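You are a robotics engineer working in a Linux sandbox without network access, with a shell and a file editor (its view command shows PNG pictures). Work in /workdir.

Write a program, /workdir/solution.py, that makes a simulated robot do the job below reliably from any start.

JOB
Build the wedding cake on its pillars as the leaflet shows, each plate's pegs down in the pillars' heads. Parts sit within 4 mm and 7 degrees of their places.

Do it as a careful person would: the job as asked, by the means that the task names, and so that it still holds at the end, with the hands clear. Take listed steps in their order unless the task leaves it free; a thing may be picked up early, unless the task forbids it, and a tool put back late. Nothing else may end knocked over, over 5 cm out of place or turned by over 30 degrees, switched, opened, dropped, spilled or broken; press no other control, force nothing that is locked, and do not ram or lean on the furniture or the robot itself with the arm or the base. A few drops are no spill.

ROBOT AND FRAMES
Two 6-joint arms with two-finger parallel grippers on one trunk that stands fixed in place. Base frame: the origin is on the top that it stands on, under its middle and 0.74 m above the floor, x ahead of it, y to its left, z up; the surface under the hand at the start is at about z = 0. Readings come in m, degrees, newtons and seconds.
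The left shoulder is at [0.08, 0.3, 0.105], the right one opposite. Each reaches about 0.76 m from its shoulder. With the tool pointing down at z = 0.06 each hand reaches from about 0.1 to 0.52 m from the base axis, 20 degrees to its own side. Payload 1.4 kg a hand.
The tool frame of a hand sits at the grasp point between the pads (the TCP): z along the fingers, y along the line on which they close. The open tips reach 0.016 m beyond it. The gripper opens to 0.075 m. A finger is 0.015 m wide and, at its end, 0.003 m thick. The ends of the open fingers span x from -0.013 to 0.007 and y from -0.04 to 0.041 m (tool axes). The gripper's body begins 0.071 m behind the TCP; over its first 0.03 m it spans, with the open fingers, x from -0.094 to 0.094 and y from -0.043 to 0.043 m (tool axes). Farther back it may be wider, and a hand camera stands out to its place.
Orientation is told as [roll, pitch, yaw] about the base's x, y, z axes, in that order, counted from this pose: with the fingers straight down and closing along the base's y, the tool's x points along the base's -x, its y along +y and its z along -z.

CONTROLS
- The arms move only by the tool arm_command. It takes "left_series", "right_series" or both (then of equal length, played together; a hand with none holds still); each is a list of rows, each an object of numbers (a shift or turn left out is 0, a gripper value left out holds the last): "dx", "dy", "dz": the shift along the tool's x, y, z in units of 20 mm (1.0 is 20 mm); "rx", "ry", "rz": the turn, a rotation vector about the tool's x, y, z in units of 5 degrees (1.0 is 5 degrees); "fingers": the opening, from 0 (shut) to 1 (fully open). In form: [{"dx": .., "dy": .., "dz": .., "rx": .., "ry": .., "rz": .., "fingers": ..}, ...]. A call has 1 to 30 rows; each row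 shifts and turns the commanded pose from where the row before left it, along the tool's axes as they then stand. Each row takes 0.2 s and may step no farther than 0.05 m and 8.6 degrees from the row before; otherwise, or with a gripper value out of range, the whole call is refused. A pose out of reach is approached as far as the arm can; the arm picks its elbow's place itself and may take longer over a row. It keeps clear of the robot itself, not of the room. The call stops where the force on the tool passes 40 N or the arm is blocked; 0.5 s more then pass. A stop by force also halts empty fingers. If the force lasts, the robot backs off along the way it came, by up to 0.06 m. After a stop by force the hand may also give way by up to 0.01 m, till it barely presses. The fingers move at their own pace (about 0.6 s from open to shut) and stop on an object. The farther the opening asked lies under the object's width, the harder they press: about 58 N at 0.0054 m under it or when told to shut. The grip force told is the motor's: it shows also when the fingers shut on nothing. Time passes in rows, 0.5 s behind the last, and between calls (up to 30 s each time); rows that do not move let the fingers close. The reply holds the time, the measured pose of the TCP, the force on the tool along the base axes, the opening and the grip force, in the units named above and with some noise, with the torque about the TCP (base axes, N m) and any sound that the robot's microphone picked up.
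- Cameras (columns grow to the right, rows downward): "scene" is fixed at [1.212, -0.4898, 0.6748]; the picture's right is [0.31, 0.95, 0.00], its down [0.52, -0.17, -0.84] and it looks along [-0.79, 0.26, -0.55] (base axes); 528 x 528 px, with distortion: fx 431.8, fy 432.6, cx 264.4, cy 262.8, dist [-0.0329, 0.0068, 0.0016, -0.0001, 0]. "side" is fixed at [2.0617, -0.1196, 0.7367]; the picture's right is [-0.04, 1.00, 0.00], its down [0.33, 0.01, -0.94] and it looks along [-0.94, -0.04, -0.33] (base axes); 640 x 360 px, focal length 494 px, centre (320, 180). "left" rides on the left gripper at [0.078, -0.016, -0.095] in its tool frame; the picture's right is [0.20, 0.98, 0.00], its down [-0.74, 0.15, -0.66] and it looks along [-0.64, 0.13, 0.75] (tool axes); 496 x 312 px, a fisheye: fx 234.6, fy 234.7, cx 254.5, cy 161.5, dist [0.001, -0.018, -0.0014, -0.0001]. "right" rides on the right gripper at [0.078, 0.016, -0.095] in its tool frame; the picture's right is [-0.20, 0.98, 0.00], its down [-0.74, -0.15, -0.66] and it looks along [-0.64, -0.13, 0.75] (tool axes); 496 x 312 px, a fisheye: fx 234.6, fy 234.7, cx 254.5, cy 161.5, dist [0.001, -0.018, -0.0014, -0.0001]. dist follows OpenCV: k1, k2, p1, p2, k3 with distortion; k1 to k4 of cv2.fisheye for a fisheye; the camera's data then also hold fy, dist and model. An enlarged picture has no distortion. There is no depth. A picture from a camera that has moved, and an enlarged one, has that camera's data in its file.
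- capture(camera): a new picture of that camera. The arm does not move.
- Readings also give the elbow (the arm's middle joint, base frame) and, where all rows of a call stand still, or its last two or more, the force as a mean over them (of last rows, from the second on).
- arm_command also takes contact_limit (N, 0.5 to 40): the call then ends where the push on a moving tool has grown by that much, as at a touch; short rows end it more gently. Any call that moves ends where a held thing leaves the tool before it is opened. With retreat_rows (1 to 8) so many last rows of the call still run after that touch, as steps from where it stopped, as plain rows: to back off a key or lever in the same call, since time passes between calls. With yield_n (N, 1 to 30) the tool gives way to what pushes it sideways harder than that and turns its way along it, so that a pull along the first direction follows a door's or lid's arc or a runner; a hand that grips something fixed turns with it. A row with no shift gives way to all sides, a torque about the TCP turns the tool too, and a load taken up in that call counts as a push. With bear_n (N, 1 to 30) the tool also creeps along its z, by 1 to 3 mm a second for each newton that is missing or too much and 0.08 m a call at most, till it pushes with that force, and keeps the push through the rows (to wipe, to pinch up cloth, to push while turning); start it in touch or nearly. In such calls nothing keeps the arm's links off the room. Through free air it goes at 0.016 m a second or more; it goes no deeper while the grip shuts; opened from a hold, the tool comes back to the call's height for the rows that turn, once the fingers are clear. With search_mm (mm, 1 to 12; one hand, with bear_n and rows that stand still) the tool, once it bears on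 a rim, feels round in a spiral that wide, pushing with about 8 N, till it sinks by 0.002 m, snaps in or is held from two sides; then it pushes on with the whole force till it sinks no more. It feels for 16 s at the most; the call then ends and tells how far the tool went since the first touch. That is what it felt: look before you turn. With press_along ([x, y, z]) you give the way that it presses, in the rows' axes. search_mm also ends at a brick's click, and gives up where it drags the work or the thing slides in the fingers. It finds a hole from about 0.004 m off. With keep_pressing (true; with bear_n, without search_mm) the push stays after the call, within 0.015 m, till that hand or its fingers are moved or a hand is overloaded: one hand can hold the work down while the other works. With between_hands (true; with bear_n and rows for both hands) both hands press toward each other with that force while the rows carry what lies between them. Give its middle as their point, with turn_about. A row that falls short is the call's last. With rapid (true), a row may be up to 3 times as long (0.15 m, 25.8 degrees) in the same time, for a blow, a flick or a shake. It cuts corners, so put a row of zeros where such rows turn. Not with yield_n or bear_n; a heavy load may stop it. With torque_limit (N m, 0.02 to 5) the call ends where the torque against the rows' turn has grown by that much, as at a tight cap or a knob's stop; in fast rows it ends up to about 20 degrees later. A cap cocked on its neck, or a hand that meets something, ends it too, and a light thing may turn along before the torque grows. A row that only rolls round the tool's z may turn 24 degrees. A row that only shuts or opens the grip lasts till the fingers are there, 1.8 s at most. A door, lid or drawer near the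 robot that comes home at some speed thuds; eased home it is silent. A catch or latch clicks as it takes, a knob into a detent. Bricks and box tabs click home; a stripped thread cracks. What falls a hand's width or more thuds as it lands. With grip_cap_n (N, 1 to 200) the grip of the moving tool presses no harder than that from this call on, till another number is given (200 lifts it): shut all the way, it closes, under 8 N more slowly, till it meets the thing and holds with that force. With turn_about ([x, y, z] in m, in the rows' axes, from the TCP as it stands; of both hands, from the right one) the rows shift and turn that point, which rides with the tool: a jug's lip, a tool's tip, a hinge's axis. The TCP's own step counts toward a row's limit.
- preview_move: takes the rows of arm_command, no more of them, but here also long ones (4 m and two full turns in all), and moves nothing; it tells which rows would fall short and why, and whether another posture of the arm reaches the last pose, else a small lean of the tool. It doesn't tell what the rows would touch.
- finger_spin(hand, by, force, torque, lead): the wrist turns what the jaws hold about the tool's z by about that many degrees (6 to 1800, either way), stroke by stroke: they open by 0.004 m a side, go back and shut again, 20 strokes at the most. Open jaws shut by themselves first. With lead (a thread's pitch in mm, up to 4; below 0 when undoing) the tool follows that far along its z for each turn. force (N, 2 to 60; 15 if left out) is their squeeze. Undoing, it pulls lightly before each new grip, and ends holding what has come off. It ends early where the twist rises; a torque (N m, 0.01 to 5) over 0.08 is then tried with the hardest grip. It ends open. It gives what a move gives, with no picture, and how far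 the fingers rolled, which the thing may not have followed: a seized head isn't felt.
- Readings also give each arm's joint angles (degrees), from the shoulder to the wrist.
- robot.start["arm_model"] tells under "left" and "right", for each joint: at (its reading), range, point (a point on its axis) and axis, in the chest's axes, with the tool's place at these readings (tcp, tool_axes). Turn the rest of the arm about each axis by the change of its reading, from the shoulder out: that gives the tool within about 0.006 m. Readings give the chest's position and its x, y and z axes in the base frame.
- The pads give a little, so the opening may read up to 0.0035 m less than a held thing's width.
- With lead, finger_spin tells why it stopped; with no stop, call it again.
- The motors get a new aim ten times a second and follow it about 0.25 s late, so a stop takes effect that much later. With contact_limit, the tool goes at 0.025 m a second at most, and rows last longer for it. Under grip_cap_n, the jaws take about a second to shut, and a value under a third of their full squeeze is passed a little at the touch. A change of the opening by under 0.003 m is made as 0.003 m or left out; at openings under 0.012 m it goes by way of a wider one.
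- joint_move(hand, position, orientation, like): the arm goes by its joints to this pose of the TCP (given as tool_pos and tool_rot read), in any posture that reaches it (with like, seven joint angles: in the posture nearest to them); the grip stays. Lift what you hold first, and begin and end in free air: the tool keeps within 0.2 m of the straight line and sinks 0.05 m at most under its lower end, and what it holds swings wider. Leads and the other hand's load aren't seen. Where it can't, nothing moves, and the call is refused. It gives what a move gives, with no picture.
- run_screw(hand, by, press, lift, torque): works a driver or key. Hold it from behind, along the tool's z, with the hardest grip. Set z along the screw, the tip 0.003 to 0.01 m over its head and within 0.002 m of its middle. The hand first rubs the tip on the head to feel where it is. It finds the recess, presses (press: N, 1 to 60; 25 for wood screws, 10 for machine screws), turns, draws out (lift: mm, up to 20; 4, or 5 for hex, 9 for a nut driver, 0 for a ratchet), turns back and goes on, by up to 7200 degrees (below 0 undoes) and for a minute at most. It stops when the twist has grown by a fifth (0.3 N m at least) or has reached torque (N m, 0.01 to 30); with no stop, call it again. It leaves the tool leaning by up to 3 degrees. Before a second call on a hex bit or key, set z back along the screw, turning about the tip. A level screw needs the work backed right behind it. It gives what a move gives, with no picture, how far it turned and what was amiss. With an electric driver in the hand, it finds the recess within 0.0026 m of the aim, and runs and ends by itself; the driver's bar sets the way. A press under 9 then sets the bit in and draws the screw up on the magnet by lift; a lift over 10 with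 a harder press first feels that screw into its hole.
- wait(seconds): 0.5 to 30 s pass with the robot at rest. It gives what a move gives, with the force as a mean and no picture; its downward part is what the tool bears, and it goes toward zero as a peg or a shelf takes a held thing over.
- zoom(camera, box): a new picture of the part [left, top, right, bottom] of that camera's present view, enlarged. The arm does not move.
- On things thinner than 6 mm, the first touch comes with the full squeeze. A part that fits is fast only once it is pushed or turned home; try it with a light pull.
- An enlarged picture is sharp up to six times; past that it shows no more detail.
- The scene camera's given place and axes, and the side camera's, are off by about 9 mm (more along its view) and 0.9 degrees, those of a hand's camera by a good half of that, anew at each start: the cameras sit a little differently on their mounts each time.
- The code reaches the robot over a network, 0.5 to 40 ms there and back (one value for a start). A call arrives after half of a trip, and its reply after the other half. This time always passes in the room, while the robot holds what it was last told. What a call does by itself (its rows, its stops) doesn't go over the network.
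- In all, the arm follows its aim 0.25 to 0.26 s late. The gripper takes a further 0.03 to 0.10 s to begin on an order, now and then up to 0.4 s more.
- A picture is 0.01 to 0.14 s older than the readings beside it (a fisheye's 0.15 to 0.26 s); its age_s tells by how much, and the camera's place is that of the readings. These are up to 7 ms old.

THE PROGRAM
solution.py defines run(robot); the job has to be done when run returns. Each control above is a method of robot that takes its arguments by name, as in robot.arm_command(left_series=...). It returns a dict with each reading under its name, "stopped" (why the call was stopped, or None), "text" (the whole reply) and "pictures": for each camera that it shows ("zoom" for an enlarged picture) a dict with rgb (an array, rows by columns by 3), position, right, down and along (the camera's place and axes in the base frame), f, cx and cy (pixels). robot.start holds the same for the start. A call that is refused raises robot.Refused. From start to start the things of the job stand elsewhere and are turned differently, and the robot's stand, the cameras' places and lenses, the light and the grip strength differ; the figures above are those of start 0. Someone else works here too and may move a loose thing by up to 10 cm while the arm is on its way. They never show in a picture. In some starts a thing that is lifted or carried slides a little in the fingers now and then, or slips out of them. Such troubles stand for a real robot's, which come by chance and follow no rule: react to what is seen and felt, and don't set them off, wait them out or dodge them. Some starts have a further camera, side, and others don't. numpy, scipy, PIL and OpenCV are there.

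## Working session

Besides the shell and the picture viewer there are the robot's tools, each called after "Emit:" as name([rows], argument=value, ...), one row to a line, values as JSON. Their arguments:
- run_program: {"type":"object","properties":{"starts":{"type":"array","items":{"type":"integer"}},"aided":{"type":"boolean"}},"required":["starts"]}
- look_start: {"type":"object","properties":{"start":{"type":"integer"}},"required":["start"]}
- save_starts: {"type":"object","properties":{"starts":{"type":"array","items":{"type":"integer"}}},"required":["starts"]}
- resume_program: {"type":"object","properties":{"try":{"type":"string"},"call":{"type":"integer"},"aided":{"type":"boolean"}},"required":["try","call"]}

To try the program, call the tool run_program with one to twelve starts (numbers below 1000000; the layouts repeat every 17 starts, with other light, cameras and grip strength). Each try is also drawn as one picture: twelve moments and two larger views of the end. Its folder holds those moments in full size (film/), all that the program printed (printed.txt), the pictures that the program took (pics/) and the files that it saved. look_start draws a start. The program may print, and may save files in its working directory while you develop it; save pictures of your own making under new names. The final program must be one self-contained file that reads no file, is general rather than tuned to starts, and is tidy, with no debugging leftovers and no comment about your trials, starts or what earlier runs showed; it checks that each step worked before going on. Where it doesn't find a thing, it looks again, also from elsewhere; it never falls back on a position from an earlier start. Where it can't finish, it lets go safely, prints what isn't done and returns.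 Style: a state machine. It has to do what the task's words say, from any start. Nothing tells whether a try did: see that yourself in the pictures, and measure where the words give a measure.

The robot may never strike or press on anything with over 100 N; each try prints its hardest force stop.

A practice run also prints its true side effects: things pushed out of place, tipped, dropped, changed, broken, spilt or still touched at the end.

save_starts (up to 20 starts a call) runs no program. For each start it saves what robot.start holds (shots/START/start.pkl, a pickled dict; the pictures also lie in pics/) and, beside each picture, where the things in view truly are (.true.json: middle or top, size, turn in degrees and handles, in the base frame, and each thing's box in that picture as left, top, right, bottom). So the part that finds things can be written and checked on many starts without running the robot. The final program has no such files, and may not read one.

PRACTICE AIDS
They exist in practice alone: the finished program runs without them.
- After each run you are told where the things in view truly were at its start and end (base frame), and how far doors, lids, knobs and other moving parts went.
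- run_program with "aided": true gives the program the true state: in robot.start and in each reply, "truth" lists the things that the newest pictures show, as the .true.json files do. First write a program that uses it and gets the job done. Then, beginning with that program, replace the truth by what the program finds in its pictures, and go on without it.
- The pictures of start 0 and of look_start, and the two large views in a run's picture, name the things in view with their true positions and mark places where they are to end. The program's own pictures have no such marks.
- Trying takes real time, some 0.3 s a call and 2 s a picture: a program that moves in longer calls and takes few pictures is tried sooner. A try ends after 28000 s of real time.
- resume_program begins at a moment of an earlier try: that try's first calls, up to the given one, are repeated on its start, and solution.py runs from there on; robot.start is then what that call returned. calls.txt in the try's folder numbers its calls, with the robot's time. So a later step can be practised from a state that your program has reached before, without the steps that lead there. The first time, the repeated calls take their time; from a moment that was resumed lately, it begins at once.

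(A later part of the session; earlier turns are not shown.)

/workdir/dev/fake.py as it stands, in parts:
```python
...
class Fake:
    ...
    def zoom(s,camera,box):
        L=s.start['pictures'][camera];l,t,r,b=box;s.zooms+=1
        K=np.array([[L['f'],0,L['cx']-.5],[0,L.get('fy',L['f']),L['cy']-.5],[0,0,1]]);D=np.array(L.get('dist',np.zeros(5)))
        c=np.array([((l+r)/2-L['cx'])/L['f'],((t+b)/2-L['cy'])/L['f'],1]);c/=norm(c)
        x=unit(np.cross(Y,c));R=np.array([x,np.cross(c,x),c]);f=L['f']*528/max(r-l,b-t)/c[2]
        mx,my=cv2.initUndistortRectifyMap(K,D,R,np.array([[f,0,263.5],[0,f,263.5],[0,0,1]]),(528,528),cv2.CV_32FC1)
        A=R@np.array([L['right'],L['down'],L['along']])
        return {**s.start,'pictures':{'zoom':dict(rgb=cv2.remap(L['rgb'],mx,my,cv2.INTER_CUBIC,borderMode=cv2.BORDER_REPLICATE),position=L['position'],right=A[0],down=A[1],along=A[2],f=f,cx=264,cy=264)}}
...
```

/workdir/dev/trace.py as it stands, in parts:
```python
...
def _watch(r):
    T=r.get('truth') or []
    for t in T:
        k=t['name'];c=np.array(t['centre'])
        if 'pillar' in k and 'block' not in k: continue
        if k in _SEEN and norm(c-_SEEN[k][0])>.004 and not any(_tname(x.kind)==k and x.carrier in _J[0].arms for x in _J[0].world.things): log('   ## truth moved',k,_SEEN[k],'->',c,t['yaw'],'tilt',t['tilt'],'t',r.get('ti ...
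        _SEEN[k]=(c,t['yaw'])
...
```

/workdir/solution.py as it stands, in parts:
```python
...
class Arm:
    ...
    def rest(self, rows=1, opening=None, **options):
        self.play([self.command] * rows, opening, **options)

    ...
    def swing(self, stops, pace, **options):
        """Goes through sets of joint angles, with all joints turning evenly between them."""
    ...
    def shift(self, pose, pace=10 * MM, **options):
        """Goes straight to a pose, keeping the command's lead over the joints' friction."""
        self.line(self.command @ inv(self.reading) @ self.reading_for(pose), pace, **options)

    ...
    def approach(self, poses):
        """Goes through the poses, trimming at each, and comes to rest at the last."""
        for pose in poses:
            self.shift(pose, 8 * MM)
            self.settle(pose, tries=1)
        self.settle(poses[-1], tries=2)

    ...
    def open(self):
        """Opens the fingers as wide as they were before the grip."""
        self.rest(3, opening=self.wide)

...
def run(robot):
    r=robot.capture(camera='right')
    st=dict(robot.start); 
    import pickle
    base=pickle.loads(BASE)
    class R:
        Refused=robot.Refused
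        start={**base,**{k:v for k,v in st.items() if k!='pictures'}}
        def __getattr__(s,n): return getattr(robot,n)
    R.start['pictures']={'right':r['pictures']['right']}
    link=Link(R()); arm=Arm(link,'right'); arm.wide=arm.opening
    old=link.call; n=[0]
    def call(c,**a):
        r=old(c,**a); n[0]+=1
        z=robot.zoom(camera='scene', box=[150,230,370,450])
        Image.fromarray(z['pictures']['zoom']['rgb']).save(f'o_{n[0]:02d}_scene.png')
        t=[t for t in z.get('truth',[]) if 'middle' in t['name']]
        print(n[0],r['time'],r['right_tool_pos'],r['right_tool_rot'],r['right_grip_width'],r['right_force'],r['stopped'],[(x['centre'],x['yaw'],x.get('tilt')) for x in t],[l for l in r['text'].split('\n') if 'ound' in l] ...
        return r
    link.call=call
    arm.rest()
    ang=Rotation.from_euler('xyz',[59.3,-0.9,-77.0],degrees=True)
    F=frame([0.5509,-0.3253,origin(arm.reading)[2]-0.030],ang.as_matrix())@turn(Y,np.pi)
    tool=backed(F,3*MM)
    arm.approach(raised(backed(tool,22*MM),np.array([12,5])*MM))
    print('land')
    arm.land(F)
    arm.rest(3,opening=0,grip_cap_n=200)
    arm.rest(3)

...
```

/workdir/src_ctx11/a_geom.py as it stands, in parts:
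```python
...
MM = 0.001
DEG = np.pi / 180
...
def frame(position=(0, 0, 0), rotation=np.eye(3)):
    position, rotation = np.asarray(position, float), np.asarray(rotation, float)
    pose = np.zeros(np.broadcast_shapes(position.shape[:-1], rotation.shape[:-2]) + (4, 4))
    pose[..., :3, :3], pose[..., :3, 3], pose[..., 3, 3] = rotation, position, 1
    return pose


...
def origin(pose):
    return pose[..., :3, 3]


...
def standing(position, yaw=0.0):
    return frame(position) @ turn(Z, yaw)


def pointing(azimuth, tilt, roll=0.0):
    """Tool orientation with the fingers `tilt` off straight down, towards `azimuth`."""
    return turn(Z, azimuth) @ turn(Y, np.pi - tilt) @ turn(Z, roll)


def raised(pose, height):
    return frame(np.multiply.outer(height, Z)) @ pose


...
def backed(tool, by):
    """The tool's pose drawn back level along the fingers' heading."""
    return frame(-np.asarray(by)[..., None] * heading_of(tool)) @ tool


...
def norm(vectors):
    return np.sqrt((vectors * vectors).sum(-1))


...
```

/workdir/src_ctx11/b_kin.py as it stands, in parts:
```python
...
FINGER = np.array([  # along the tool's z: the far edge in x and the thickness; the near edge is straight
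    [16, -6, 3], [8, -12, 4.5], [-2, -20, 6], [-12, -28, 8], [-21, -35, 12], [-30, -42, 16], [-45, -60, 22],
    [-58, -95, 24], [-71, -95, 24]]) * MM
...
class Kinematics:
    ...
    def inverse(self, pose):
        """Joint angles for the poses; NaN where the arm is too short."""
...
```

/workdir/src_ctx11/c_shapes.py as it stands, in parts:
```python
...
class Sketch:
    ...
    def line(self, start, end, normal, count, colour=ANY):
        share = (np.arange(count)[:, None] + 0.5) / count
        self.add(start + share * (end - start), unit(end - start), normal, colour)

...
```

```bash
cd /workdir; grep -H "truth moved.*\(middle\|top\) cake" runs/*/log.txt | sed 's/array//; s/   ## truth moved//' | awk '{print}' | grep -v "tilt \(1[0-9]\|2[0-9]\) t" | cut -c6-200 | grep -E "0\.0(1|2)[0-9]?\]|0\.02 \]|-0\.7|tilt (1[0-9][0-9]|[5-9][0-9])" | head -50; echo; grep -n "left the tool" -B14 runs/017_start28/log.txt | cut -c1-210 | head -40; cat dev/inject.py
```

```text
021_start58/log.txt: middle cake tier (([ 0.628, -0.282,  0.027]), 146.0) -> [ 0.628 -0.278  0.034] 147.0 tilt 0 t 480.1

722-      play3  right t 746.1 p [137.1  -0.9  63.5] read-cmd [0.5 1.3 1.2] [-0.03  0.16 -0.08] F [-0.2, 0.8, 2.2] T [-0.07, 0.01, -0.04] w 0.0362 0.0 
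723-      play1  right t 746.8 p [135.5  -0.6  62.2] read-cmd [-0.4  1.7  0.4] [ 0.1   0.15 -0.25] F [2.1, 2.4, -1.7] T [0.09, 0.01, 0.03] w 0.0362 0.1 
724-      play2  right t 747.7 p [136.2  -1.5  52.1] read-cmd [-0.5  1.4  1.7] [ 0.38  0.16 -0.34] F [-0.3, 0.2, 1.3] T [-0.04, 0.06, 0.0] w 0.0362 0.0 
725-      play1  right t 748.5 p [136.4  -1.1  50.2] read-cmd [-0.5  1.4  1. ] [ 0.36  0.15 -0.13] F [1.4, 2.0, -0.9] T [0.1, -0.01, 0.04] w 0.0362 0.0 
726-      play1  right t 749.2 p [136.3  -1.   50.1] read-cmd [-0.5  1.5  0.5] [0.41 0.14 0.1 ] F [0.4, 0.7, -0.5] T [0.0, -0.02, -0.02] w 0.0362 0.0 
727-      play1  right t 749.9 p [136.5  -1.   50.6] read-cmd [-0.3  1.6  0.3] [0.46 0.14 0.2 ] F [0.5, 0.8, -1.7] T [0.03, 0.0, -0.03] w 0.0362 0.0 
728-      play6 0 right t 752.8 p [135.8  -0.3  51.9] read-cmd [-0.9  2.3  1.5] [ 0.49  0.08 -0.07] F [-0.5, 0.0, 0.3] T [0.04, 0.02, 0.01] w 0.0205 16.1 
729-      play5  right t 754.3 p [136.1  -1.5  79.1] read-cmd [-1.2  1.6 -0.1] [ 0.22  0.08 -0.14] F [-0.1, 0.0, -2.1] T [0.05, 0.01, 0.0] w 0.0205 16.1 
730-      play5  right t 756.7 p [137.5  -1.  121.8] read-cmd [-0.   1.4  0.9] [ 0.09  0.   -0.16] F [-2.2, -1.8, -2.1] T [0.04, -0.07, 0.06] w 0.0205 16.4 
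731-      play1  right t 757.5 p [137.   -0.9 122. ] read-cmd [-0.4  1.5  1.1] [0.09 0.   0.04] F [-1.4, -1.5, -1.3] T [0.0, -0.02, 0.01] w 0.0205 16.2 
732-   130_pick_heart_topper_right s=0.73 n=139 [134.8   3.7 100.5] yaw 109.9 lean 6.83 d [ 0.7 -0.6 -1.6] [-5.06 -4.8  -0.1 ] TRUE [ -3. -22.   2.] yaw 109.0 tilt 8 inhand [13.2 -0.3 17.7]
733-== seat 9 t 757.5 cpu 141
734-    route right 2 [20. -2. 69. 61. 87.  3.]
735-      play26  right t 761.0 p [207.8  11.5 242.3] read-cmd [0. 0. 0.] [0. 0. 0.] F [-1.2, -0.3, -0.1] T [-0.02, -0.01, -0.02] w 0.0 3.7 
736:!! TROUBLE seat the right arm stopped: stopped in row 8 (right hand): the held thing left the tool; the commanded pose is now the measured one

_B=np.array([[0.376, -0.157, 0.599, -0.284], [0.359, -0.142, 0.613, -0.281], [0.383, -0.16, 0.63, -0.297], [0.351, -0.162, 0.604, -0.277], [0.404, -0.15, 0.646, -0.333], [0.368, -0.205, 0.655, -0.324], [0.38, -0.164, 0.647, -0.323], [0.355, -0.19, 0.624, -0.309], [0.378, -0.184, 0.66, -0.328], [0.412, -0.123, 0.602, -0.278], [0.379, -0.162, 0.635, -0.338], [0.406, -0.145, 0.609, -0.298], [0.343, -0.127, 0.583, -0.271], [0.382, -0.122, 0.58, -0.257], [0.374, -0.116, 0.616, -0.281], [0.367, -0.199, 0.622, -0.325], [0.395, -0.109, 0.605, -0.301]])
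_SC={14:{9:('stow',)},12:{9:('down',)},3:{9:('drop',.4)},4:{2:('drop',.5),8:('miss',)},0:{0:('drop',.3),6:('drop',.6)}}
_MY=[None]
def _sc(J):
    if _MY[0] is None:
        T={t['name']:t['centre'] for t in J.eyes.link.robot.start['truth']};L=norm(_B-(T['bottom cake tier'][:2]+T['middle cake tier'][:2])).argmin();_MY[0]=dict(_SC.get(L,{}));log('SCENARIO',L,_MY[0])
    return _MY[0].get(len(J.done),('',))
_go=Pilot.go
def _g(p,pose,opening=None):
    J=_J[0];s=_sc(J)
    if _ST[0]=='seat' and s[0]=='drop':
        del _MY[0][len(J.done)];arm=p.arm
        stops=np.array([arm.joints]+p.route(arm.kinematics.inverse(arm.reading_for(pose)),arm.opening));L=np.r_[0,np.cumsum(norm(np.diff(stops,axis=0)))];at=s[1]*L[-1]
        if s[1]: arm.swing([q for q,l in zip(stops[1:],L[1:]) if l<at]+[np.array([np.interp(at,L,c) for c in stops.T])],20*MM)
        log('   INJECT drop at',fmt(J.thing.pose));arm.open();arm.rest(8);arm.rest(6,opening=0);raise Trouble('injected drop')
    if (_ST[0]=='seat' and s[0]=='down') or (_ST[0]=='hand_over' and s[0]=='downg'):
        del _MY[0][len(J.done)];J.fumbles=5;raise Trouble('injected set down')
    if _ST[0]=='seat' and s[0]=='stow':
        del _MY[0][len(J.done)];J.fumbles=3;raise Trouble('injected stow')
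    _go(p,pose,opening)
Pilot.go=_g
_lower=Arm.lower
def _l(arm,poses):
    J=_J[0]
    if _sc(J)[0]=='miss':
        del _MY[0][len(J.done)];c=frame(origin(J.thing.pose));P=c@turn(Z,(.14 if J.thing.kind is MIDDLE else .24))@inv(c)@poses[0];log('   INJECT miss');arm.approach([raised(P,5*MM),raised(P,1*MM)]);return
    _lower(arm,poses)
Arm.lower=_l

_play2=Arm.play
def _p2(arm,commands,opening=None,**o):
    J=_J[0]
    if _ST[0]=='pinch' and len(commands)==24 and J.thing.carrier is arm and _sc(J)[0]=='lift':
        h=_MY[0].pop(len(J.done))[1];_play2(arm,[c for c in commands if c[2,3]-commands[0][2,3]<h])
        log('   INJECT lift drop');arm.rest(6,opening=.012);arm.rest(6,opening=0);arm.wide=.018;raise Trouble('injected drop')
    _play2(arm,commands,opening,**o)
Arm.play=_p2
```

```bash
cd /workdir; grep -l "INJECT lift" runs/*/log.txt; for f in $(grep -l "INJECT lift" runs/*/log.txt); do echo "=== $f"; grep -A60 "INJECT lift" $f | grep -v "^      play\|route" | grep "INJECT\|truth\|seek_\|pinch_\|TROUBLE\|RETAKE" | cut -c1-190 | head -14; tail -1 $(dirname $f)/printed.txt; done; grep -B32 -A8 "0.628, -0.282,  0.027" runs/021_start58/log.txt | cut -c1-200
```

```text
runs/021_start58/log.txt
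runs/021_start59/log.txt
runs/021_start60/log.txt
runs/021_start61/log.txt
runs/021_start62/log.txt
runs/021_start64/log.txt
runs/022_start59/log.txt
runs/022_start64/log.txt
=== runs/021_start58/log.txt
   INJECT lift drop
!! TROUBLE pinch injected drop
   075_seek_middle_tier_scene s=0.11 n=413 sh=1.00 [ 381.6 -213.4  120. ] yaw 165.4 lean 10.68  TRUE [-252.   66.  126.] yaw 146.0 tilt 0 
   076_seek_middle_tier_scene s=0.95 n=405 sh=1.00 [ 616.2 -296.2   -6.7] yaw 25.8 lean 0.05  TRUE [-12. -14.  -0.] yaw 146.0 tilt 0 
   077_pinch_middle_tier_right s=0.95 n=363 sh=0.95 [ 615.  -298.2   -6.8] yaw 145.9 lean 0.16 d [-5.  -2.1 -6.8] [-0.16 -0.01  0.13] TRUE [-13. -16.  -0.] yaw 146.0 tilt 0 
   078_pinch_middle_tier_right s=0.92 n=327 sh=0.85 [ 614.5 -297.7   -7.1] yaw 146.0 lean 0.21 d [-0.5  0.5 -0.3] [-0.05 -0.01  0.03] TRUE [-14. -16.  -1.] yaw 146.0 tilt 0 
   ## truth moved middle cake tier (array([ 0.628, -0.282,  0.027]), 146.0) -> [ 0.628 -0.278  0.034] 147.0 tilt 0 t 480.1
   ## truth moved middle cake tier (array([ 0.628, -0.278,  0.034]), 147.0) -> [ 0.632 -0.27   0.038] 146.0 tilt 7 t 485.6
   079_pinch_middle_tier_right s=0.94 n=169 sh=0.71 [ 621.2 -290.8  112.7] yaw 142.6 lean 2.76 d [6.5 6.  0.5] [-1.45  0.46 -3.07] TRUE [-14. -15.  -1.] yaw 142.0 tilt 2 inhand [ 54.4 -18.  
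The cake is built.
=== runs/021_start59/log.txt
   INJECT lift drop
!! TROUBLE pinch injected drop
   114_seek_top_tier_scene s=0.10 n=261 sh=0.98 [ 331.5 -201.1  197.9] yaw 102.7 lean 1.99  TRUE [-107.  259.  210.] yaw 143.0 tilt 0 
   115_seek_top_tier_scene s=0.95 n=268 sh=1.00 [ 432.  -465.8  -11.6] yaw -36.3 lean 0.04  TRUE [-7. -7.  0.] yaw 143.0 tilt 0 
   116_pinch_top_tier_right s=0.92 n=253 sh=1.00 [ 431.7 -468.   -11.5] yaw 143.9 lean 0.18 d [-10.2  -3.7 -11.5] [-0.18  0.02  0.18] TRUE [-7. -9.  0.] yaw 143.0 tilt 0 
!! TROUBLE pinch the top tier is not where it was
   121_pinch_top_tier_right s=0.92 n=253 sh=1.00 [ 431.5 -468.6  -11.3] yaw 143.7 lean 0.14 d [-10.3  -4.2 -11.3] [-0.14 -0.01 -0.  ] TRUE [ -8. -10.   1.] yaw 143.0 tilt 0 
!! TROUBLE pinch the top tier is not where it was
Not done: top tier, heart topper.
=== runs/021_start60/log.txt
   INJECT lift drop
!! TROUBLE pinch injected drop
Not done: heart topper.
=== runs/021_start61/log.txt
   INJECT lift drop
!! TROUBLE pinch injected drop
   079_seek_middle_tier_scene s=0.11 n=408 sh=0.99 [ 351.1 -154.6  108.9] yaw 105.4 lean 1.62  TRUE [-266.  189.  108.] yaw 140.0 tilt 0 
   080_seek_middle_tier_scene s=0.93 n=409 sh=1.00 [ 611.7 -348.     0.2] yaw 20.4 lean 0.04  TRUE [-5. -5. -0.] yaw 140.0 tilt 0 
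   081_pinch_middle_tier_right s=0.90 n=336 sh=0.88 [ 611.  -349.6    0.9] yaw 140.2 lean 0.16 d [-0.5 -1.6  0.9] [-0.06  0.15 -0.2 ] TRUE [-6. -7.  0.] yaw 140.0 tilt 0 
   082_pinch_middle_tier_right s=0.88 n=289 sh=0.75 [ 610.9 -350.     0.6] yaw 140.3 lean 0.19 d [-0.1 -0.3 -0.3] [-0.01  0.03  0.07] TRUE [-6. -7.  0.] yaw 140.0 tilt 0 
   ## truth moved middle cake tier (array([ 0.62 , -0.342,  0.034]), 141.0) -> [ 0.637 -0.35   0.046] 141.0 tilt 18 t 476.3
   083_pinch_middle_tier_right s=0.89 n=144 sh=0.64 [ 610.6 -346.9   98.7] yaw 140.9 lean 7.21 d [3.2 1.3 2.2] [0.21 1.02 0.83] TRUE [-5. -6.  3.] yaw 141.0 tilt 7 inhand [ 57.7 -16.   68.4]
The cake is built.
=== runs/021_start62/log.txt
   INJECT lift drop
!! TROUBLE pinch injected drop
   122_seek_top_tier_scene s=0.16 n=241 sh=0.92 [ 423.2 -160.   203.3] yaw 146.4 lean 3.98  TRUE [-169.  477.  203.] yaw -158.0 tilt 180 
   123_seek_top_tier_scene s=0.32 n=260 sh=1.00 [ 589.3 -643.1   34.7] yaw 1.8 lean 0.06  TRUE [-2. -4. 35.] yaw -158.0 tilt 180 
   124_seek_top_tier_scene s=0.43 n=30 sh=0.11 [248.1  82.5 -27.2] yaw -32.1 lean 4.90  TRUE [-345.  720.  -27.] yaw -158.0 tilt 180 
   125_seek_top_tier_scene s=0.07 n=229 sh=0.87 [287.8  71.8 -21.1] yaw -17.0 lean 0.61  TRUE [-303.  711.  -21.] yaw -158.0 tilt 180 
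   126_seek_top_tier_scene s=0.60 n=216 sh=1.00 [ 590.4 -642.1   61.8] yaw -37.9 lean 177.46  TRUE [-2. -4. -0.] yaw -158.0 tilt 180 
   127_seek_top_tier_scene s=0.00 n=0 sh=0.00 [ 353.3 -148.9   62. ] yaw 60.0 lean 180.00  TRUE [-238.  490.    0.] yaw -158.0 tilt 180 
   128_seek_top_tier_scene s=0.23 n=279 sh=1.00 [ 186.5 -448.8   46.8] yaw 55.2 lean 179.63  TRUE [-404.  190.  -15.] yaw -158.0 tilt 180 
   129_seek_top_tier_scene s=0.25 n=8 sh=0.03 [ 319.1 -147.3   56.5] yaw -96.1 lean 111.87  TRUE [-301.  492.   14.] yaw -158.0 tilt 180 
   130_seek_top_tier_scene s=0.60 n=20 sh=0.08 [ 338.  -111.7   51.5] yaw -132.7 lean 115.55  TRUE [-278.  540.    7.] yaw -158.0 tilt 180 
   131_seek_top_tier_scene s=0.25 n=171 sh=0.73 [245.8 102.8  30.3] yaw -129.0 lean 112.53  TRUE [-373.  750.  -13.] yaw -158.0 tilt 180 
    RETAKE right 12.4 slope 6.0 [ 590.4 -642.1   61.8] yaw -37.9 lean 177.46
The cake is built.
=== runs/021_start64/log.txt
   INJECT lift drop
!! TROUBLE pinch injected drop
Not done: top tier, heart topper.
=== runs/022_start59/log.txt
   INJECT lift drop
!! TROUBLE pinch injected drop
   126_seek_top_tier_scene s=0.10 n=270 sh=1.00 [ 365.  -207.1  217.7] yaw -177.0 lean 1.82  TRUE [-285.  167.  218.] yaw 56.0 tilt 180 
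   127_seek_top_tier_scene s=0.30 n=261 sh=1.00 [ 642.1 -378.1   34.4] yaw -7.7 lean 0.06  TRUE [-9. -3. 34.] yaw 56.0 tilt 180 
   128_seek_top_tier_scene s=0.12 n=124 sh=0.46 [266.6  66.4 -24. ] yaw -28.0 lean 3.89  TRUE [-386.  440.  -24.] yaw 56.0 tilt 180 
   129_seek_top_tier_scene s=0.29 n=262 sh=1.00 [ 642.6 -378.    35. ] yaw 15.8 lean 0.09  TRUE [-8. -3. 35.] yaw 56.0 tilt 180 
   130_seek_top_tier_scene s=0.72 n=241 sh=1.00 [ 641.7 -378.2   61.4] yaw 56.5 lean 179.63  TRUE [-10.  -3.  -1.] yaw 56.0 tilt 180 
   131_seek_top_tier_scene s=0.73 n=241 sh=1.00 [ 642.3 -378.1   62.2] yaw 56.6 lean 179.58  TRUE [-9. -3.  0.] yaw 56.0 tilt 180 
    RETAKE right 12.1 slope 6.0 [ 642.3 -378.1   62.2] yaw 56.5 lean 179.62
The cake is built.
=== runs/022_start64/log.txt
   INJECT lift drop
!! TROUBLE pinch injected drop
The cake is built.
== seek 4 t 449.4 cpu 96
   075_seek_middle_tier_scene s=0.11 n=413 sh=1.00 [ 381.6 -213.4  120. ] yaw 165.4 lean 10.68  TRUE [-252.   66.  126.] yaw 146.0 tilt 0 
   076_seek_middle_tier_scene s=0.95 n=405 sh=1.00 [ 616.2 -296.2   -6.7] yaw 25.8 lean 0.05  TRUE [-12. -14.  -0.] yaw 146.0 tilt 0 
== survey 4 t 449.4 cpu 100
== choose 4 t 449.4 cpu 100
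== clear_way 4 t 449.4 cpu 100
    PLAN PINCH 5.0 slope 30.0 head 48.0 up 0.9 (np.float64(0.0), np.float64(0.13))
== pinch 4 t 449.4 cpu 102
    route right 1 [-24.  54.  50.  44.  36.  28.]
      play13 18 right t 459.6 p [ 601.1 -397.7  105.1] read-cmd [-0.4  1.  -3.3] [-0.61 -0.19 -0.11] F [-8.1, 5.2, -1.1] T [-0.13, -0.02, 0.0] w 0.0181 0.1 
      play1  right t 460.9 p [ 602.1 -399.1  107.5] read-cmd [ 0.1  0.7 -4.3] [-0.53 -0.17 -0.35] F [-9.3, 6.0, -1.7] T [-0.09, -0.05, 0.0] w 0.0181 0.1 
      play1  right t 461.7 p [ 601.1 -398.1  107.4] read-cmd [-0.6  1.4 -5.4] [-0.41  0.05 -0.54] F [10.7, -7.4, 0.1] T [0.02, -0.01, 0.03] w 0.0181 0.0 
      play1  right t 462.6 p [ 600.8 -398.5  108.4] read-cmd [-1.4  1.6 -5.5] [-0.24  0.15 -0.4 ] F [8.9, -6.2, -0.8] T [-0.08, 0.07, 0.01] w 0.0181 0.3 
      play1  right t 463.4 p [ 602.4 -399.3  110.5] read-cmd [-0.5  1.  -3.5] [-0.35 -0.04 -0.36] F [-8.3, 6.0, -1.4] T [-0.06, -0.04, -0.02] w 0.0181 0.1 
      play1  right t 464.1 p [ 602.4 -399.3  110.7] read-cmd [-0.5  1.  -3.3] [-0.28 -0.1  -0.35] F [-5.5, 3.6, -0.5] T [-0.08, -0.02, -0.04] w 0.0181 0.1 
   077_pinch_middle_tier_right s=0.95 n=363 sh=0.95 [ 615.  -298.2   -6.8] yaw 145.9 lean 0.16 d [-5.  -2.1 -6.8] [-0.16 -0.01  0.13] TRUE [-13. -16.  -0.] yaw 146.0 tilt 0 
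      play9  right t 466.7 p [ 596.9 -400.1   41.6] read-cmd [-0.2  1.6 -3.4] [-0.09 -0.04 -0.4 ] F [1.3, -0.5, 1.3] T [0.01, 0.02, -0.01] w 0.0181 0.0 
      play1  right t 467.6 p [ 596.5 -400.9   42. ] read-cmd [-0.4  1.4 -3.1] [-0.17 -0.09 -0.15] F [-9.4, 7.1, 0.5] T [-0.05, -0.02, -0.04] w 0.0181 0.0 
      play1  right t 468.4 p [ 596.6 -399.9   41.8] read-cmd [-0.3  2.4 -3.3] [-0.18  0.05 -0.06] F [2.2, -1.2, 0.4] T [-0.02, 0.02, -0.02] w 0.0181 0.0 
   078_pinch_middle_tier_right s=0.92 n=327 sh=0.85 [ 614.5 -297.7   -7.1] yaw 146.0 lean 0.21 d [-0.5  0.5 -0.3] [-0.05 -0.01  0.03] TRUE [-14. -16.  -1.] yaw 146.0 tilt 0 
      play3  right t 469.8 p [ 595.4 -400.6   24.8] read-cmd [-1.1  2.1 -2. ] [-0.27  0.09  0.16] F [3.5, -2.5, 0.1] T [0.01, 0.05, -0.04] w 0.0181 0.1 
      play1  right t 470.5 p [ 595.  -400.8   21.1] read-cmd [-2.2  1.7 -4.5] [-0.14  0.2  -0.07] F [-5.4, 3.4, 0.6] T [-0.03, 0.14, -0.07] w 0.0181 0.1 
      play1  right t 471.3 p [ 596.9 -400.6   19.1] read-cmd [-1.6  1.5 -1.8] [-0.21 -0.05 -0.22] F [-4.5, 2.6, 1.3] T [0.02, -0.01, 0.02] w 0.0181 0.1 
      play1  right t 472.0 p [ 597.  -399.8   18.2] read-cmd [-0.8  2.1 -0.3] [ 0.03 -0.33 -0.28] F [0.2, -1.9, 2.3] T [-0.04, 0.02, -0.02] w 0.0178 0.0 
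      play1  right t 472.8 p [ 596.8 -399.9   18.1] read-cmd [-0.3  2.5  1.3] [ 0.12 -0.66 -0.15] F [-5.2, 2.9, 1.5] T [-0.02, -0.07, 0.0] w 0.0181 0.1 
      play1  right t 473.5 p [ 596.7 -400.7   17.4] read-cmd [0.1 2.2 2. ] [ 0.44 -1.02 -0.06] F [-3.7, 3.3, 3.1] T [-0.06, 0.03, -0.05] w 0.0178 0.0 
      play4  right t 474.9 p [ 596.5 -399.7   15.3] read-cmd [-0.1  3.6  9.8] [ 1.89 -2.22  0.72] F [-1.3, -1.8, 7.3] T [0.02, 0.03, 0.0] w 0.0178 0.0 
      play3  right t 476.2 p [ 596.2 -400.3   17.9] read-cmd [-0.4  2.7  2.4] [ 1.02 -1.1   0.41] F [-7.9, 5.0, 1.3] T [0.1, -0.1, 0.0] w 0.0178 0.0 
      play1  right t 476.9 p [ 598.1 -398.    17.8] read-cmd [-2.   1.4  2.4] [ 1.43 -0.85  0.37] F [-3.1, -3.3, 3.4] T [0.05, 0.0, 0.07] w 0.0178 0.1 
      play1  right t 477.7 p [ 599.3 -397.1   17.9] read-cmd [-2.1  1.1  2.6] [ 1.36 -0.63  0.31] F [-2.8, -3.0, 3.6] T [0.02, 0.05, 0.02] w 0.0178 0.0 
      play2  right t 478.6 p [ 605.1 -392.4   17.7] read-cmd [-1.9 -0.7  2.8] [ 0.81 -0.63 -0.19] F [-6.0, -5.2, 5.1] T [-0.05, 0.16, 0.03] w 0.0178 0.1 
      play1  right t 479.4 p [ 606.  -389.9   17.6] read-cmd [-0.7  0.2  2.7] [ 0.45 -1.04  0.01] F [-5.2, 0.0, 2.3] T [0.07, 0.03, 0.01] w 0.0178 0.0 
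   ## truth moved middle cake tier (array([ 0.628, -0.282,  0.027]), 146.0) -> [ 0.628 -0.278  0.034] 147.0 tilt 0 t 480.1
      play1  right t 480.1 p [ 610.4 -385.4   17.1] read-cmd [-0.5 -0.4  2.2] [ 0.11 -0.96 -0.04] F [-9.4, 3.2, 3.4] T [-0.06, -0.02, 0.02] w 0.0178 0.1 
      play1  right t 480.8 p [ 610.8 -384.6   17.6] read-cmd [ 0.1 -0.2  2. ] [ 0.01 -0.89  0.03] F [-0.8, -0.9, 3.6] T [0.04, 0.04, 0.0] w 0.0178 0.1 
      play1  right t 481.6 p [ 610.8 -384.6   17.6] read-cmd [ 0.6 -0.1  1.7] [-0.13 -0.82  0.07] F [-1.7, -1.2, 2.9] T [-0.03, 0.08, -0.03] w 0.0178 0.1 
      play1  right t 482.3 p [ 610.7 -384.8   17.6] read-cmd [ 1.  -0.2  1.5] [-0.27 -0.76  0.11] F [-5.3, 0.6, 3.1] T [-0.11, -0.02, -0.05] w 0.0178 0.1 
      play2  right t 483.3 p [ 611.7 -382.9   16.8] read-cmd [-0.4 -1.1  5.4] [ 0.66 -1.25  0.05] F [-5.6, -1.8, 5.3] T [-0.06, 0.05, -0.04] w 0.0178 0.0 
      play1  right t 484.2 p [ 613.2 -381.3   16.5] read-cmd [-0.2 -0.7  5.2] [ 0.87 -1.29  0.08] F [-10.5, -0.4, 7.0] T [-0.06, -0.01, -0.02] w 0.0178 0.0 
   ## truth moved middle cake tier (array([ 0.628, -0.278,  0.034]), 147.0) -> [ 0.632 -0.27   0.038] 146.0 tilt 7 t 485.6
      play3 0 right t 485.6 p [ 614.8 -376.2   26.7] read-cmd [ 1.2  4.9 15.2] [ 2.88 -3.83  2.24] F [-1.5, -1.8, 5.6] T [0.48, -0.41, -0.04] w 0.0081 57.1 
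```

```bash
cd /workdir; sed -n 1,131p src/a_geom.py | grep -n "^def \|^[A-Z]" | head -50; grep -n "FINGER" src/b_kin.py src/c_shapes.py | head -20; python3 - <<'E'
s=open('/workdir/solution.py').read()
i=s.index("    arm.rest()\n    ang=Rot"); j=s.index("\nBASE=")
open('/tmp/exp_head.py','w').write(s[:i]); open('/tmp/exp_tail.py','w').write(s[j:])
E
cat > /tmp/exp_body.py <<'E'
    HEAD,TILT,OPEN,H=44*DEG,40*DEG,56*MM,3*MM
    C=np.array([0.598,-0.26,0])
    def truth():
        z=robot.zoom(camera='scene', box=[150,230,370,450]); t=[t for t in z.get('truth',[]) if 'middle' in t['name']]
        return t[0]['centre'] if t else None
    link.call=old
    arm.shift(raised(arm.pose,70*MM))
    tips=frame([-np.sqrt(0.086**2-(OPEN/2)**2),0,H])
    tool=standing(C,HEAD)@tips@pointing(0,TILT)@frame(-FINGER[0,0]*Z)
    start=backed(tool,30*MM)
    arm.swing([arm.kinematics.inverse(raised(start,80*MM))],20*MM,opening=OPEN)
    arm.approach([raised(start,40*MM),raised(start,15*MM)])
    hover=arm.command
    arm.shift(raised(start,-12*MM),3*MM)
    floor=origin(arm.pose)[2]; print('floor',floor,'nominal',origin(start)[2]-H)
    arm.line(hover,5*MM)
    start=raised(start,floor+H+1*MM-origin(start)[2])
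    arm.approach([start]); t0=truth(); print(t0)
    for k in range(1,30):
        arm.shift(backed(start,-2*MM*k),2*MM)
        t=truth(); r=link.reply; print(k,r['right_tool_pos'],r['right_force'],t)
        if t is None or norm(np.array(t)-t0)>0.0015: break
    link.call=call
    for k in range(3): arm.rest()
E
cat /tmp/exp_head.py /tmp/exp_body.py /tmp/exp_tail.py > solution.py; python3 -c "import solution"
```

```text
3:Things are located by matching the edges of their shapes in enlarged pictures, and the readings of
22:MM = 0.001
23:DEG = np.pi / 180
24:X, Y, Z = np.eye(3)
33:def rot(vector):
37:def frame(position=(0, 0, 0), rotation=np.eye(3)):
44:def turn(axis, angle):
48:def twist(vector):
52:def untwist(pose):
56:def inv(pose):
60:def apply(pose, points):
64:def origin(pose):
68:def yaw_of(pose):
72:def lean_of(pose):
76:def toppled(pose):
80:def standing(position, yaw=0.0):
84:def pointing(azimuth, tilt, roll=0.0):
89:def raised(pose, height):
93:def lowest(poses, points):
97:def heading_of(tool):
101:def backed(tool, by):
106:def apart(pose, other):
112:def wrap(angle, period=2 * np.pi):
116:def radial(angles):
120:def norm(vectors):
124:def unit(vectors):
128:def grid(*axes):
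src/b_kin.py:68:FINGER = np.array([  # along the tool's z: the far edge in x and the thickness; the near edge is straight
src/b_kin.py:71:FINGER_EDGE = 7 * MM
src/b_kin.py:77:    return np.array([[x, side * (opening / 2 + y), z] for side in (-1, 1) for z, far, thick in FINGER
src/b_kin.py:78:                     for x in np.linspace(far, FINGER_EDGE, 2 + int(-far / 0.03)) for y in (0, thick)])
src/b_kin.py:82:    return [slab([far, side * opening / 2, front], [FINGER_EDGE, side * (opening / 2 + thick), back])
src/b_kin.py:83:            for side in (-1, 1) for front, (back, far, thick) in zip(FINGER[:, 0], FINGER[1:])]
```

Emit:
resume_program(try="027_start1017", call=405, aided=true)

```text
start 1017: the program ran to its end; ended at 546 s after 55 calls; force stops 0; side effects: none; picture: runs/032_start1017/film.png
truly, at the start (base frame, m): bottom cake tier middle [0.374, -0.116, 0.036], turned 144.0 degrees; middle cake tier middle [0.616, -0.281, 0.034], turned 131.0 degrees; top cake tier middle [0.456, -0.402, 0.031], turned 123.0 degrees; tall cake pillar middle [0.265, 0.059, 0.048], turned -44.0 degrees; tall cake pillar middle [0.222, 0.1, 0.048], turned -44.0 degrees; tall cake pillar middle [0.178, 0.142, 0.048], turned -44.0 degrees; short cake pillar middle [0.307, 0.102, 0.04], turned -44.0 degrees; short cake pillar middle [0.263, 0.144, 0.04], turned -44.0 degrees; short cake pillar middle [0.22, 0.185, 0.04], turned -44.0 degrees; rose posy middle [0.185, 0.021, 0.04], turned -27.0 degrees; heart topper middle [0.105, 0.061, 0.048], turned 153.0 degrees; pillar block middle [0.242, 0.122, 0.016], turned 136.0 degrees; leaflet middle [0.297, -0.611, 0.133], turned 131.0 degrees; trimmings block middle [0.145, 0.041, 0.016],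 turned 153.0 degrees
truly, at the end (base frame, m): bottom cake tier middle [0.374, -0.116, 0.036], turned 144.0 degrees; middle cake tier middle [0.711, -0.295, 0.034], turned 62.0 degrees; top cake tier middle [0.581, -0.435, 0.031], turned 124.0 degrees; tall cake pillar middle [0.429, -0.122, 0.089], turned -89.0 degrees; tall cake pillar middle [0.341, -0.16, 0.089], turned -86.0 degrees; tall cake pillar middle [0.352, -0.066, 0.089], turned -78.0 degrees; short cake pillar middle [0.307, 0.102, 0.04], turned -44.0 degrees; short cake pillar middle [0.263, 0.144, 0.04], turned -44.0 degrees; short cake pillar middle [0.22, 0.185, 0.04], turned -44.0 degrees; rose posy middle [0.374, -0.115, 0.081], turned -13.0 degrees; heart topper middle [0.105, 0.061, 0.048], turned 153.0 degrees; leaflet middle [0.297, -0.611, 0.133], turned 131.0 degrees; pillar block middle [0.242, 0.122, 0.016], turned 136.0 degrees
floor 0.011299999999999949 nominal 0.01225671108990365
[0.598, -0.26, 0.022]
1 [0.5117, -0.3438, 0.0147] [-2.2, 0.2, 0.1] [0.598, -0.26, 0.022]
2 [0.5136, -0.3414, 0.0161] [-2.5, 0.5, 1.2] [0.598, -0.26, 0.022]
3 [0.5154, -0.3408, 0.0149] [-3.8, 0.5, -0.8] [0.598, -0.26, 0.022]
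4 [0.5163, -0.3391, 0.015] [0.3, -0.3, 1.7] [0.598, -0.26, 0.022]
5 [0.5169, -0.338, 0.0144] [5.1, -2.1, -0.2] [0.598, -0.26, 0.022]
6 [0.5202, -0.3352, 0.0171] [-4.7, 0.6, -0.8] [0.598, -0.26, 0.022]
7 [0.5204, -0.3341, 0.0141] [1.3, -0.9, 0.8] [0.598, -0.26, 0.022]
8 [0.5224, -0.3334, 0.0157] [-3.1, 0.1, 0.2] [0.598, -0.26, 0.022]
9 [0.5235, -0.3329, 0.0153] [-5.7, 1.3, 1.6] [0.598, -0.26, 0.022]
10 [0.5244, -0.3306, 0.0153] [4.4, -2.1, 0.0] [0.598, -0.26, 0.022]
11 [0.5255, -0.3288, 0.0141] [2.9, -1.2, -0.4] [0.598, -0.26, 0.022]
12 [0.5295, -0.3279, 0.0166] [-7.0, 1.2, -0.7] [0.598, -0.26, 0.022]
13 [0.5294, -0.3264, 0.0158] [-1.2, -0.2, -0.6] [0.598, -0.26, 0.022]
14 [0.5299, -0.3254, 0.0151] [-1.1, 0.8, 1.4] [0.598, -0.26, 0.022]
15 [0.5314, -0.3233, 0.0148] [-2.4, -0.4, -0.3] [0.598, -0.26, 0.022]
16 [0.5346, -0.3225, 0.0154] [-3.0, 0.9, -0.6] [0.598, -0.26, 0.022]
17 [0.535, -0.3215, 0.015] [-2.6, 0.1, -0.1] [0.598, -0.26, 0.022]
18 [0.536, -0.3198, 0.0158] [0.4, -0.1, 0.7] [0.598, -0.26, 0.022]
19 [0.5374, -0.3166, 0.015] [-2.5, 0.3, -0.6] [0.713, -0.28, 0.05]
1 544.6 [0.5374, -0.3166, 0.015] [0.3, -40.1, 43.9] 0.0561 [-2.7, 0.1, -0.4] None [([0.711, -0.295, 0.034], 62.0, 180)] []
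2 545.6 [0.5375, -0.3166, 0.015] [0.3, -40.1, 43.9] 0.0561 [-2.7, -0.9, 0.4] None [([0.711, -0.295, 0.034], 62.0, 180)] []
3 546.5 [0.5374, -0.3165, 0.0148] [0.3, -40.1, 43.9] 0.0561 [-2.2, -0.8, 1.4] None [([0.711, -0.295, 0.034], 62.0, 180)] []
```

```bash
cd /workdir; cat > /tmp/exp_body.py <<'E'
    HEAD,TILT,OPEN,H=44*DEG,30*DEG,56*MM,3*MM
    C=np.array([0.598,-0.26,0])
    def truth():
        z=robot.zoom(camera='scene', box=[150,230,370,450]); t=[t for t in z.get('truth',[]) if 'middle' in t['name']]
        return t[0]['centre'] if t else None
    link.call=old
    arm.shift(raised(arm.pose,70*MM))
    tips=frame([-np.sqrt(0.086**2-(OPEN/2)**2),0,H])
    tool=standing(C,HEAD)@tips@pointing(0,TILT)@frame(-FINGER[0,0]*Z)
    start=backed(tool,-15*MM)
    arm.swing([arm.kinematics.inverse(raised(backed(start,20*MM),80*MM))],20*MM,opening=OPEN)
    arm.approach([raised(backed(start,10*MM),40*MM),raised(start,15*MM)])
    t0=truth(); print(t0)
    for k in range(1,30):
        arm.shift(raised(start,15*MM-2*MM*k),2*MM)
        t=truth(); r=link.reply; print(k,r['right_tool_pos'],r['right_force'],t)
        if t is None or norm(np.array(t)-t0)>0.0015 or k>9: break
    link.call=call
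    for k in range(2): arm.rest()
    for k in range(3): arm.shift(raised(arm.pose,8*MM),2*MM)
E
cat /tmp/exp_head.py /tmp/exp_body.py /tmp/exp_tail.py > solution.py; python3 -c "import solution"
```

```text
(no output)
```

Emit:
resume_program(try="027_start1017", call=405, aided=true)

```text
start 1017: the program ran to its end; ended at 530 s after 21 calls; force stops 0; side effects: cake middle on the floor; picture: runs/033_start1017/film.png
truly, at the start (base frame, m): bottom cake tier middle [0.374, -0.116, 0.036], turned 144.0 degrees; middle cake tier middle [0.616, -0.281, 0.034], turned 131.0 degrees; top cake tier middle [0.456, -0.402, 0.031], turned 123.0 degrees; tall cake pillar middle [0.265, 0.059, 0.048], turned -44.0 degrees; tall cake pillar middle [0.222, 0.1, 0.048], turned -44.0 degrees; tall cake pillar middle [0.178, 0.142, 0.048], turned -44.0 degrees; short cake pillar middle [0.307, 0.102, 0.04], turned -44.0 degrees; short cake pillar middle [0.263, 0.144, 0.04], turned -44.0 degrees; short cake pillar middle [0.22, 0.185, 0.04], turned -44.0 degrees; rose posy middle [0.185, 0.021, 0.04], turned -27.0 degrees; heart topper middle [0.105, 0.061, 0.048], turned 153.0 degrees; pillar block middle [0.242, 0.122, 0.016], turned 136.0 degrees; leaflet middle [0.297, -0.611, 0.133], turned 131.0 degrees; trimmings block middle [0.145, 0.041, 0.016], turned 153.0 degrees
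truly, at the end (base frame, m): bottom cake tier middle [0.374, -0.116, 0.036], turned 144.0 degrees; middle cake tier middle [0.949, -0.145, -0.665], turned 66.0 degrees; top cake tier middle [0.581, -0.435, 0.031], turned 124.0 degrees; tall cake pillar middle [0.429, -0.122, 0.089], turned -89.0 degrees; tall cake pillar middle [0.341, -0.16, 0.089], turned -86.0 degrees; tall cake pillar middle [0.352, -0.066, 0.089], turned -78.0 degrees; short cake pillar middle [0.307, 0.102, 0.04], turned -44.0 degrees; short cake pillar middle [0.263, 0.144, 0.04], turned -44.0 degrees; short cake pillar middle [0.22, 0.185, 0.04], turned -44.0 degrees; rose posy middle [0.374, -0.115, 0.081], turned -13.0 degrees; heart topper middle [0.105, 0.061, 0.048], turned 153.0 degrees; leaflet middle [0.297, -0.611, 0.133], turned 131.0 degrees; pillar block middle [0.242, 0.122, 0.016], turned 136.0 degrees
[0.954, -0.171, -0.665]
1 [0.5438, -0.3118, 0.0292] [-5.7, 0.6, -0.4] [0.951, -0.151, -0.665]
1 524.6 [0.5438, -0.3117, 0.0294] [-0.2, -29.9, 44.0] 0.0561 [-0.5, 0.0, -1.5] None [([0.949, -0.145, -0.665], 66.0, 110)] []
2 525.5 [0.5439, -0.3117, 0.0295] [-0.2, -30.0, 44.0] 0.0561 [0.2, 0.5, -0.8] None [([0.949, -0.145, -0.665], 66.0, 110)] []
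3 527.1 [0.5445, -0.3121, 0.0368] [-0.2, -30.0, 44.0] 0.0561 [-0.5, 0.5, -1.9] None [([0.949, -0.145, -0.665], 66.0, 110)] []
4 528.6 [0.5449, -0.3113, 0.0436] [-0.2, -30.0, 44.1] 0.0561 [-1.8, -0.4, -3.0] None [([0.949, -0.145, -0.665], 66.0, 110)] []
5 530.2 [0.5445, -0.3119, 0.052] [-0.2, -30.0, 44.0] 0.0561 [0.9, 0.1, -1.0] None [([0.949, -0.145, -0.665], 66.0, 110)] []
```

```bash
cd /workdir; cat > /tmp/exp_body.py <<'E'
    HEAD,TILT,OPEN,H=15*DEG,55*DEG,56*MM,3*MM
    C=np.array([0.598,-0.26,0])
    def truth():
        z=robot.zoom(camera='scene', box=[150,230,370,450]); t=[t for t in z.get('truth',[]) if 'middle' in t['name']]
        return t[0]['centre'] if t else None
    link.call=old
    arm.shift(raised(backed(arm.pose,20*MM),70*MM))
    tips=frame([-np.sqrt(0.086**2-(OPEN/2)**2),0,H])
    tool=standing(C,HEAD)@tips@pointing(0,TILT)@frame(-FINGER[0,0]*Z)
    start=backed(tool,25*MM)
    arm.swing([arm.kinematics.inverse(raised(start,80*MM))],20*MM,opening=OPEN)
    arm.approach([raised(start,40*MM),raised(start,15*MM)])
    hover=arm.command
    arm.shift(raised(start,-12*MM),3*MM)
    floor=origin(arm.pose)[2]; print('floor',floor,'nominal',origin(start)[2]-H)
    arm.line(hover,5*MM)
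    start=raised(start,floor+H-origin(start)[2])
    arm.approach([start]); t0=truth(); print(t0)
    for k in range(1,16):
        arm.shift(backed(start,-4*MM*k),2*MM)
        t=truth(); r=link.reply
        if t is None or norm(np.array(t)-t0)>0.0015: print(k,r['right_tool_pos'],r['right_force'],t); break
    link.call=call
    for k in range(2): arm.rest()
E
cat /tmp/exp_head.py /tmp/exp_body.py /tmp/exp_tail.py > solution.py; python3 -c "import solution"
```

```text
(no output)
```

Emit:
resume_program(try="027_start1017", call=405, aided=true)

```text
start 1017: the program crashed; ended at 527 s after 11 calls; force stops 1, the hardest at 48 N; side effects: none; picture: runs/034_start1017/film.png
truly, at the start (base frame, m): bottom cake tier middle [0.374, -0.116, 0.036], turned 144.0 degrees; middle cake tier middle [0.616, -0.281, 0.034], turned 131.0 degrees; top cake tier middle [0.456, -0.402, 0.031], turned 123.0 degrees; tall cake pillar middle [0.265, 0.059, 0.048], turned -44.0 degrees; tall cake pillar middle [0.222, 0.1, 0.048], turned -44.0 degrees; tall cake pillar middle [0.178, 0.142, 0.048], turned -44.0 degrees; short cake pillar middle [0.307, 0.102, 0.04], turned -44.0 degrees; short cake pillar middle [0.263, 0.144, 0.04], turned -44.0 degrees; short cake pillar middle [0.22, 0.185, 0.04], turned -44.0 degrees; rose posy middle [0.185, 0.021, 0.04], turned -27.0 degrees; heart topper middle [0.105, 0.061, 0.048], turned 153.0 degrees; pillar block middle [0.242, 0.122, 0.016], turned 136.0 degrees; leaflet middle [0.297, -0.611, 0.133], turned 131.0 degrees; trimmings block middle [0.145, 0.041, 0.016], turned 153.0 degrees
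truly, at the end (base frame, m): bottom cake tier middle [0.374, -0.116, 0.036], turned 144.0 degrees; middle cake tier middle [0.598, -0.26, 0.022], turned 117.0 degrees; top cake tier middle [0.581, -0.435, 0.031], turned 124.0 degrees; tall cake pillar middle [0.429, -0.122, 0.089], turned -89.0 degrees; tall cake pillar middle [0.341, -0.16, 0.089], turned -86.0 degrees; tall cake pillar middle [0.352, -0.066, 0.089], turned -78.0 degrees; short cake pillar middle [0.307, 0.102, 0.04], turned -44.0 degrees; short cake pillar middle [0.263, 0.144, 0.04], turned -44.0 degrees; short cake pillar middle [0.22, 0.185, 0.04], turned -44.0 degrees; rose posy middle [0.374, -0.115, 0.081], turned -13.0 degrees; heart topper middle [0.105, 0.061, 0.048], turned 153.0 degrees; leaflet middle [0.297, -0.611, 0.133], turned 131.0 degrees; pillar block middle [0.242, 0.122, 0.016], turned 136.0 degrees
Traceback (most recent call last):
  File "solution.py", line 1076, in run
    arm.shift(raised(start,-12*MM),3*MM)
    ~~~~~~~~~^^^^^^^^^^^^^^^^^^^^^^^^^^^
  File "solution.py", line 946, in shift
    self.line(self.command @ inv(self.reading) @ self.reading_for(pose), pace, **options)
    ~~~~~~~~~^^^^^^^^^^^^^^^^^^^^^^^^^^^^^^^^^^^^^^^^^^^^^^^^^^^^^^^^^^^^^^^^^^^^^^^^^^^^
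  File "solution.py", line 933, in line
    self.play([self.command @ twist(step * (i + 1) / count) for i in range(count)], **options)
    ~~~~~~~~~^^^^^^^^^^^^^^^^^^^^^^^^^^^^^^^^^^^^^^^^^^^^^^^^^^^^^^^^^^^^^^^^^^^^^^^^^^^^^^^^^
  File "solution.py", line 924, in play
    raise Trouble(f"the {self.side} arm stopped: {reply['stopped'] or 'out of reach'}")
<run_path>.Trouble: the right arm stopped: stopped in row 9 (right hand): the force on the tool passed its limit at 48 N (the readings are from after the stop); the commanded pose is now the measured one
```

```bash
cd /workdir; sed -i 's/=15\*DEG,55\*DEG/=15*DEG,38*DEG/; s/raised(start,-12\*MM)/raised(start,-8*MM)/' /tmp/exp_body.py; cat /tmp/exp_head.py /tmp/exp_body.py /tmp/exp_tail.py > solution.py; python3 -c "import solution"
```

```text
(no output)
```

Emit:
resume_program(try="027_start1017", call=405, aided=true)

```text
start 1017: the program ran to its end; ended at 541 s after 38 calls; force stops 0; side effects: none; picture: runs/035_start1017/film.png
truly, at the start (base frame, m): bottom cake tier middle [0.374, -0.116, 0.036], turned 144.0 degrees; middle cake tier middle [0.616, -0.281, 0.034], turned 131.0 degrees; top cake tier middle [0.456, -0.402, 0.031], turned 123.0 degrees; tall cake pillar middle [0.265, 0.059, 0.048], turned -44.0 degrees; tall cake pillar middle [0.222, 0.1, 0.048], turned -44.0 degrees; tall cake pillar middle [0.178, 0.142, 0.048], turned -44.0 degrees; short cake pillar middle [0.307, 0.102, 0.04], turned -44.0 degrees; short cake pillar middle [0.263, 0.144, 0.04], turned -44.0 degrees; short cake pillar middle [0.22, 0.185, 0.04], turned -44.0 degrees; rose posy middle [0.185, 0.021, 0.04], turned -27.0 degrees; heart topper middle [0.105, 0.061, 0.048], turned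 153.0 degrees; pillar block middle [0.242, 0.122, 0.016], turned 136.0 degrees; leaflet middle [0.297, -0.611, 0.133], turned 131.0 degrees; trimmings block middle [0.145, 0.041, 0.016], turned 153.0 degrees
truly, at the end (base frame, m): bottom cake tier middle [0.374, -0.116, 0.036], turned 144.0 degrees; middle cake tier middle [0.713, -0.251, 0.03], turned 161.0 degrees; top cake tier middle [0.581, -0.435, 0.031], turned 124.0 degrees; tall cake pillar middle [0.429, -0.122, 0.089], turned -89.0 degrees; tall cake pillar middle [0.341, -0.16, 0.089], turned -86.0 degrees; tall cake pillar middle [0.352, -0.066, 0.089], turned -78.0 degrees; short cake pillar middle [0.307, 0.102, 0.04], turned -44.0 degrees; short cake pillar middle [0.263, 0.144, 0.04], turned -44.0 degrees; short cake pillar middle [0.22, 0.185, 0.04], turned -44.0 degrees; rose posy middle [0.374, -0.115, 0.081], turned -13.0 degrees; heart topper middle [0.105, 0.061, 0.048], turned 153.0 degrees; leaflet middle [0.297, -0.611, 0.133], turned 131.0 degrees; pillar block middle [0.242, 0.122, 0.016], turned 136.0 degrees
floor 0.011899999999999883 nominal 0.012608172057707548
[0.598, -0.26, 0.022]
9 [0.5203, -0.281, 0.0142] [-3.6, 0.4, -0.4] [0.713, -0.251, 0.03]
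1 540.4 [0.5203, -0.281, 0.0142] [0.3, -38.0, 14.8] 0.0561 [-3.3, -0.7, -0.7] None [([0.713, -0.251, 0.03], 161.0, 7)] []
2 541.3 [0.5204, -0.281, 0.0143] [0.3, -38.0, 14.8] 0.0561 [-3.0, -0.5, 0.7] None [([0.713, -0.251, 0.03], 161.0, 7)] []
```

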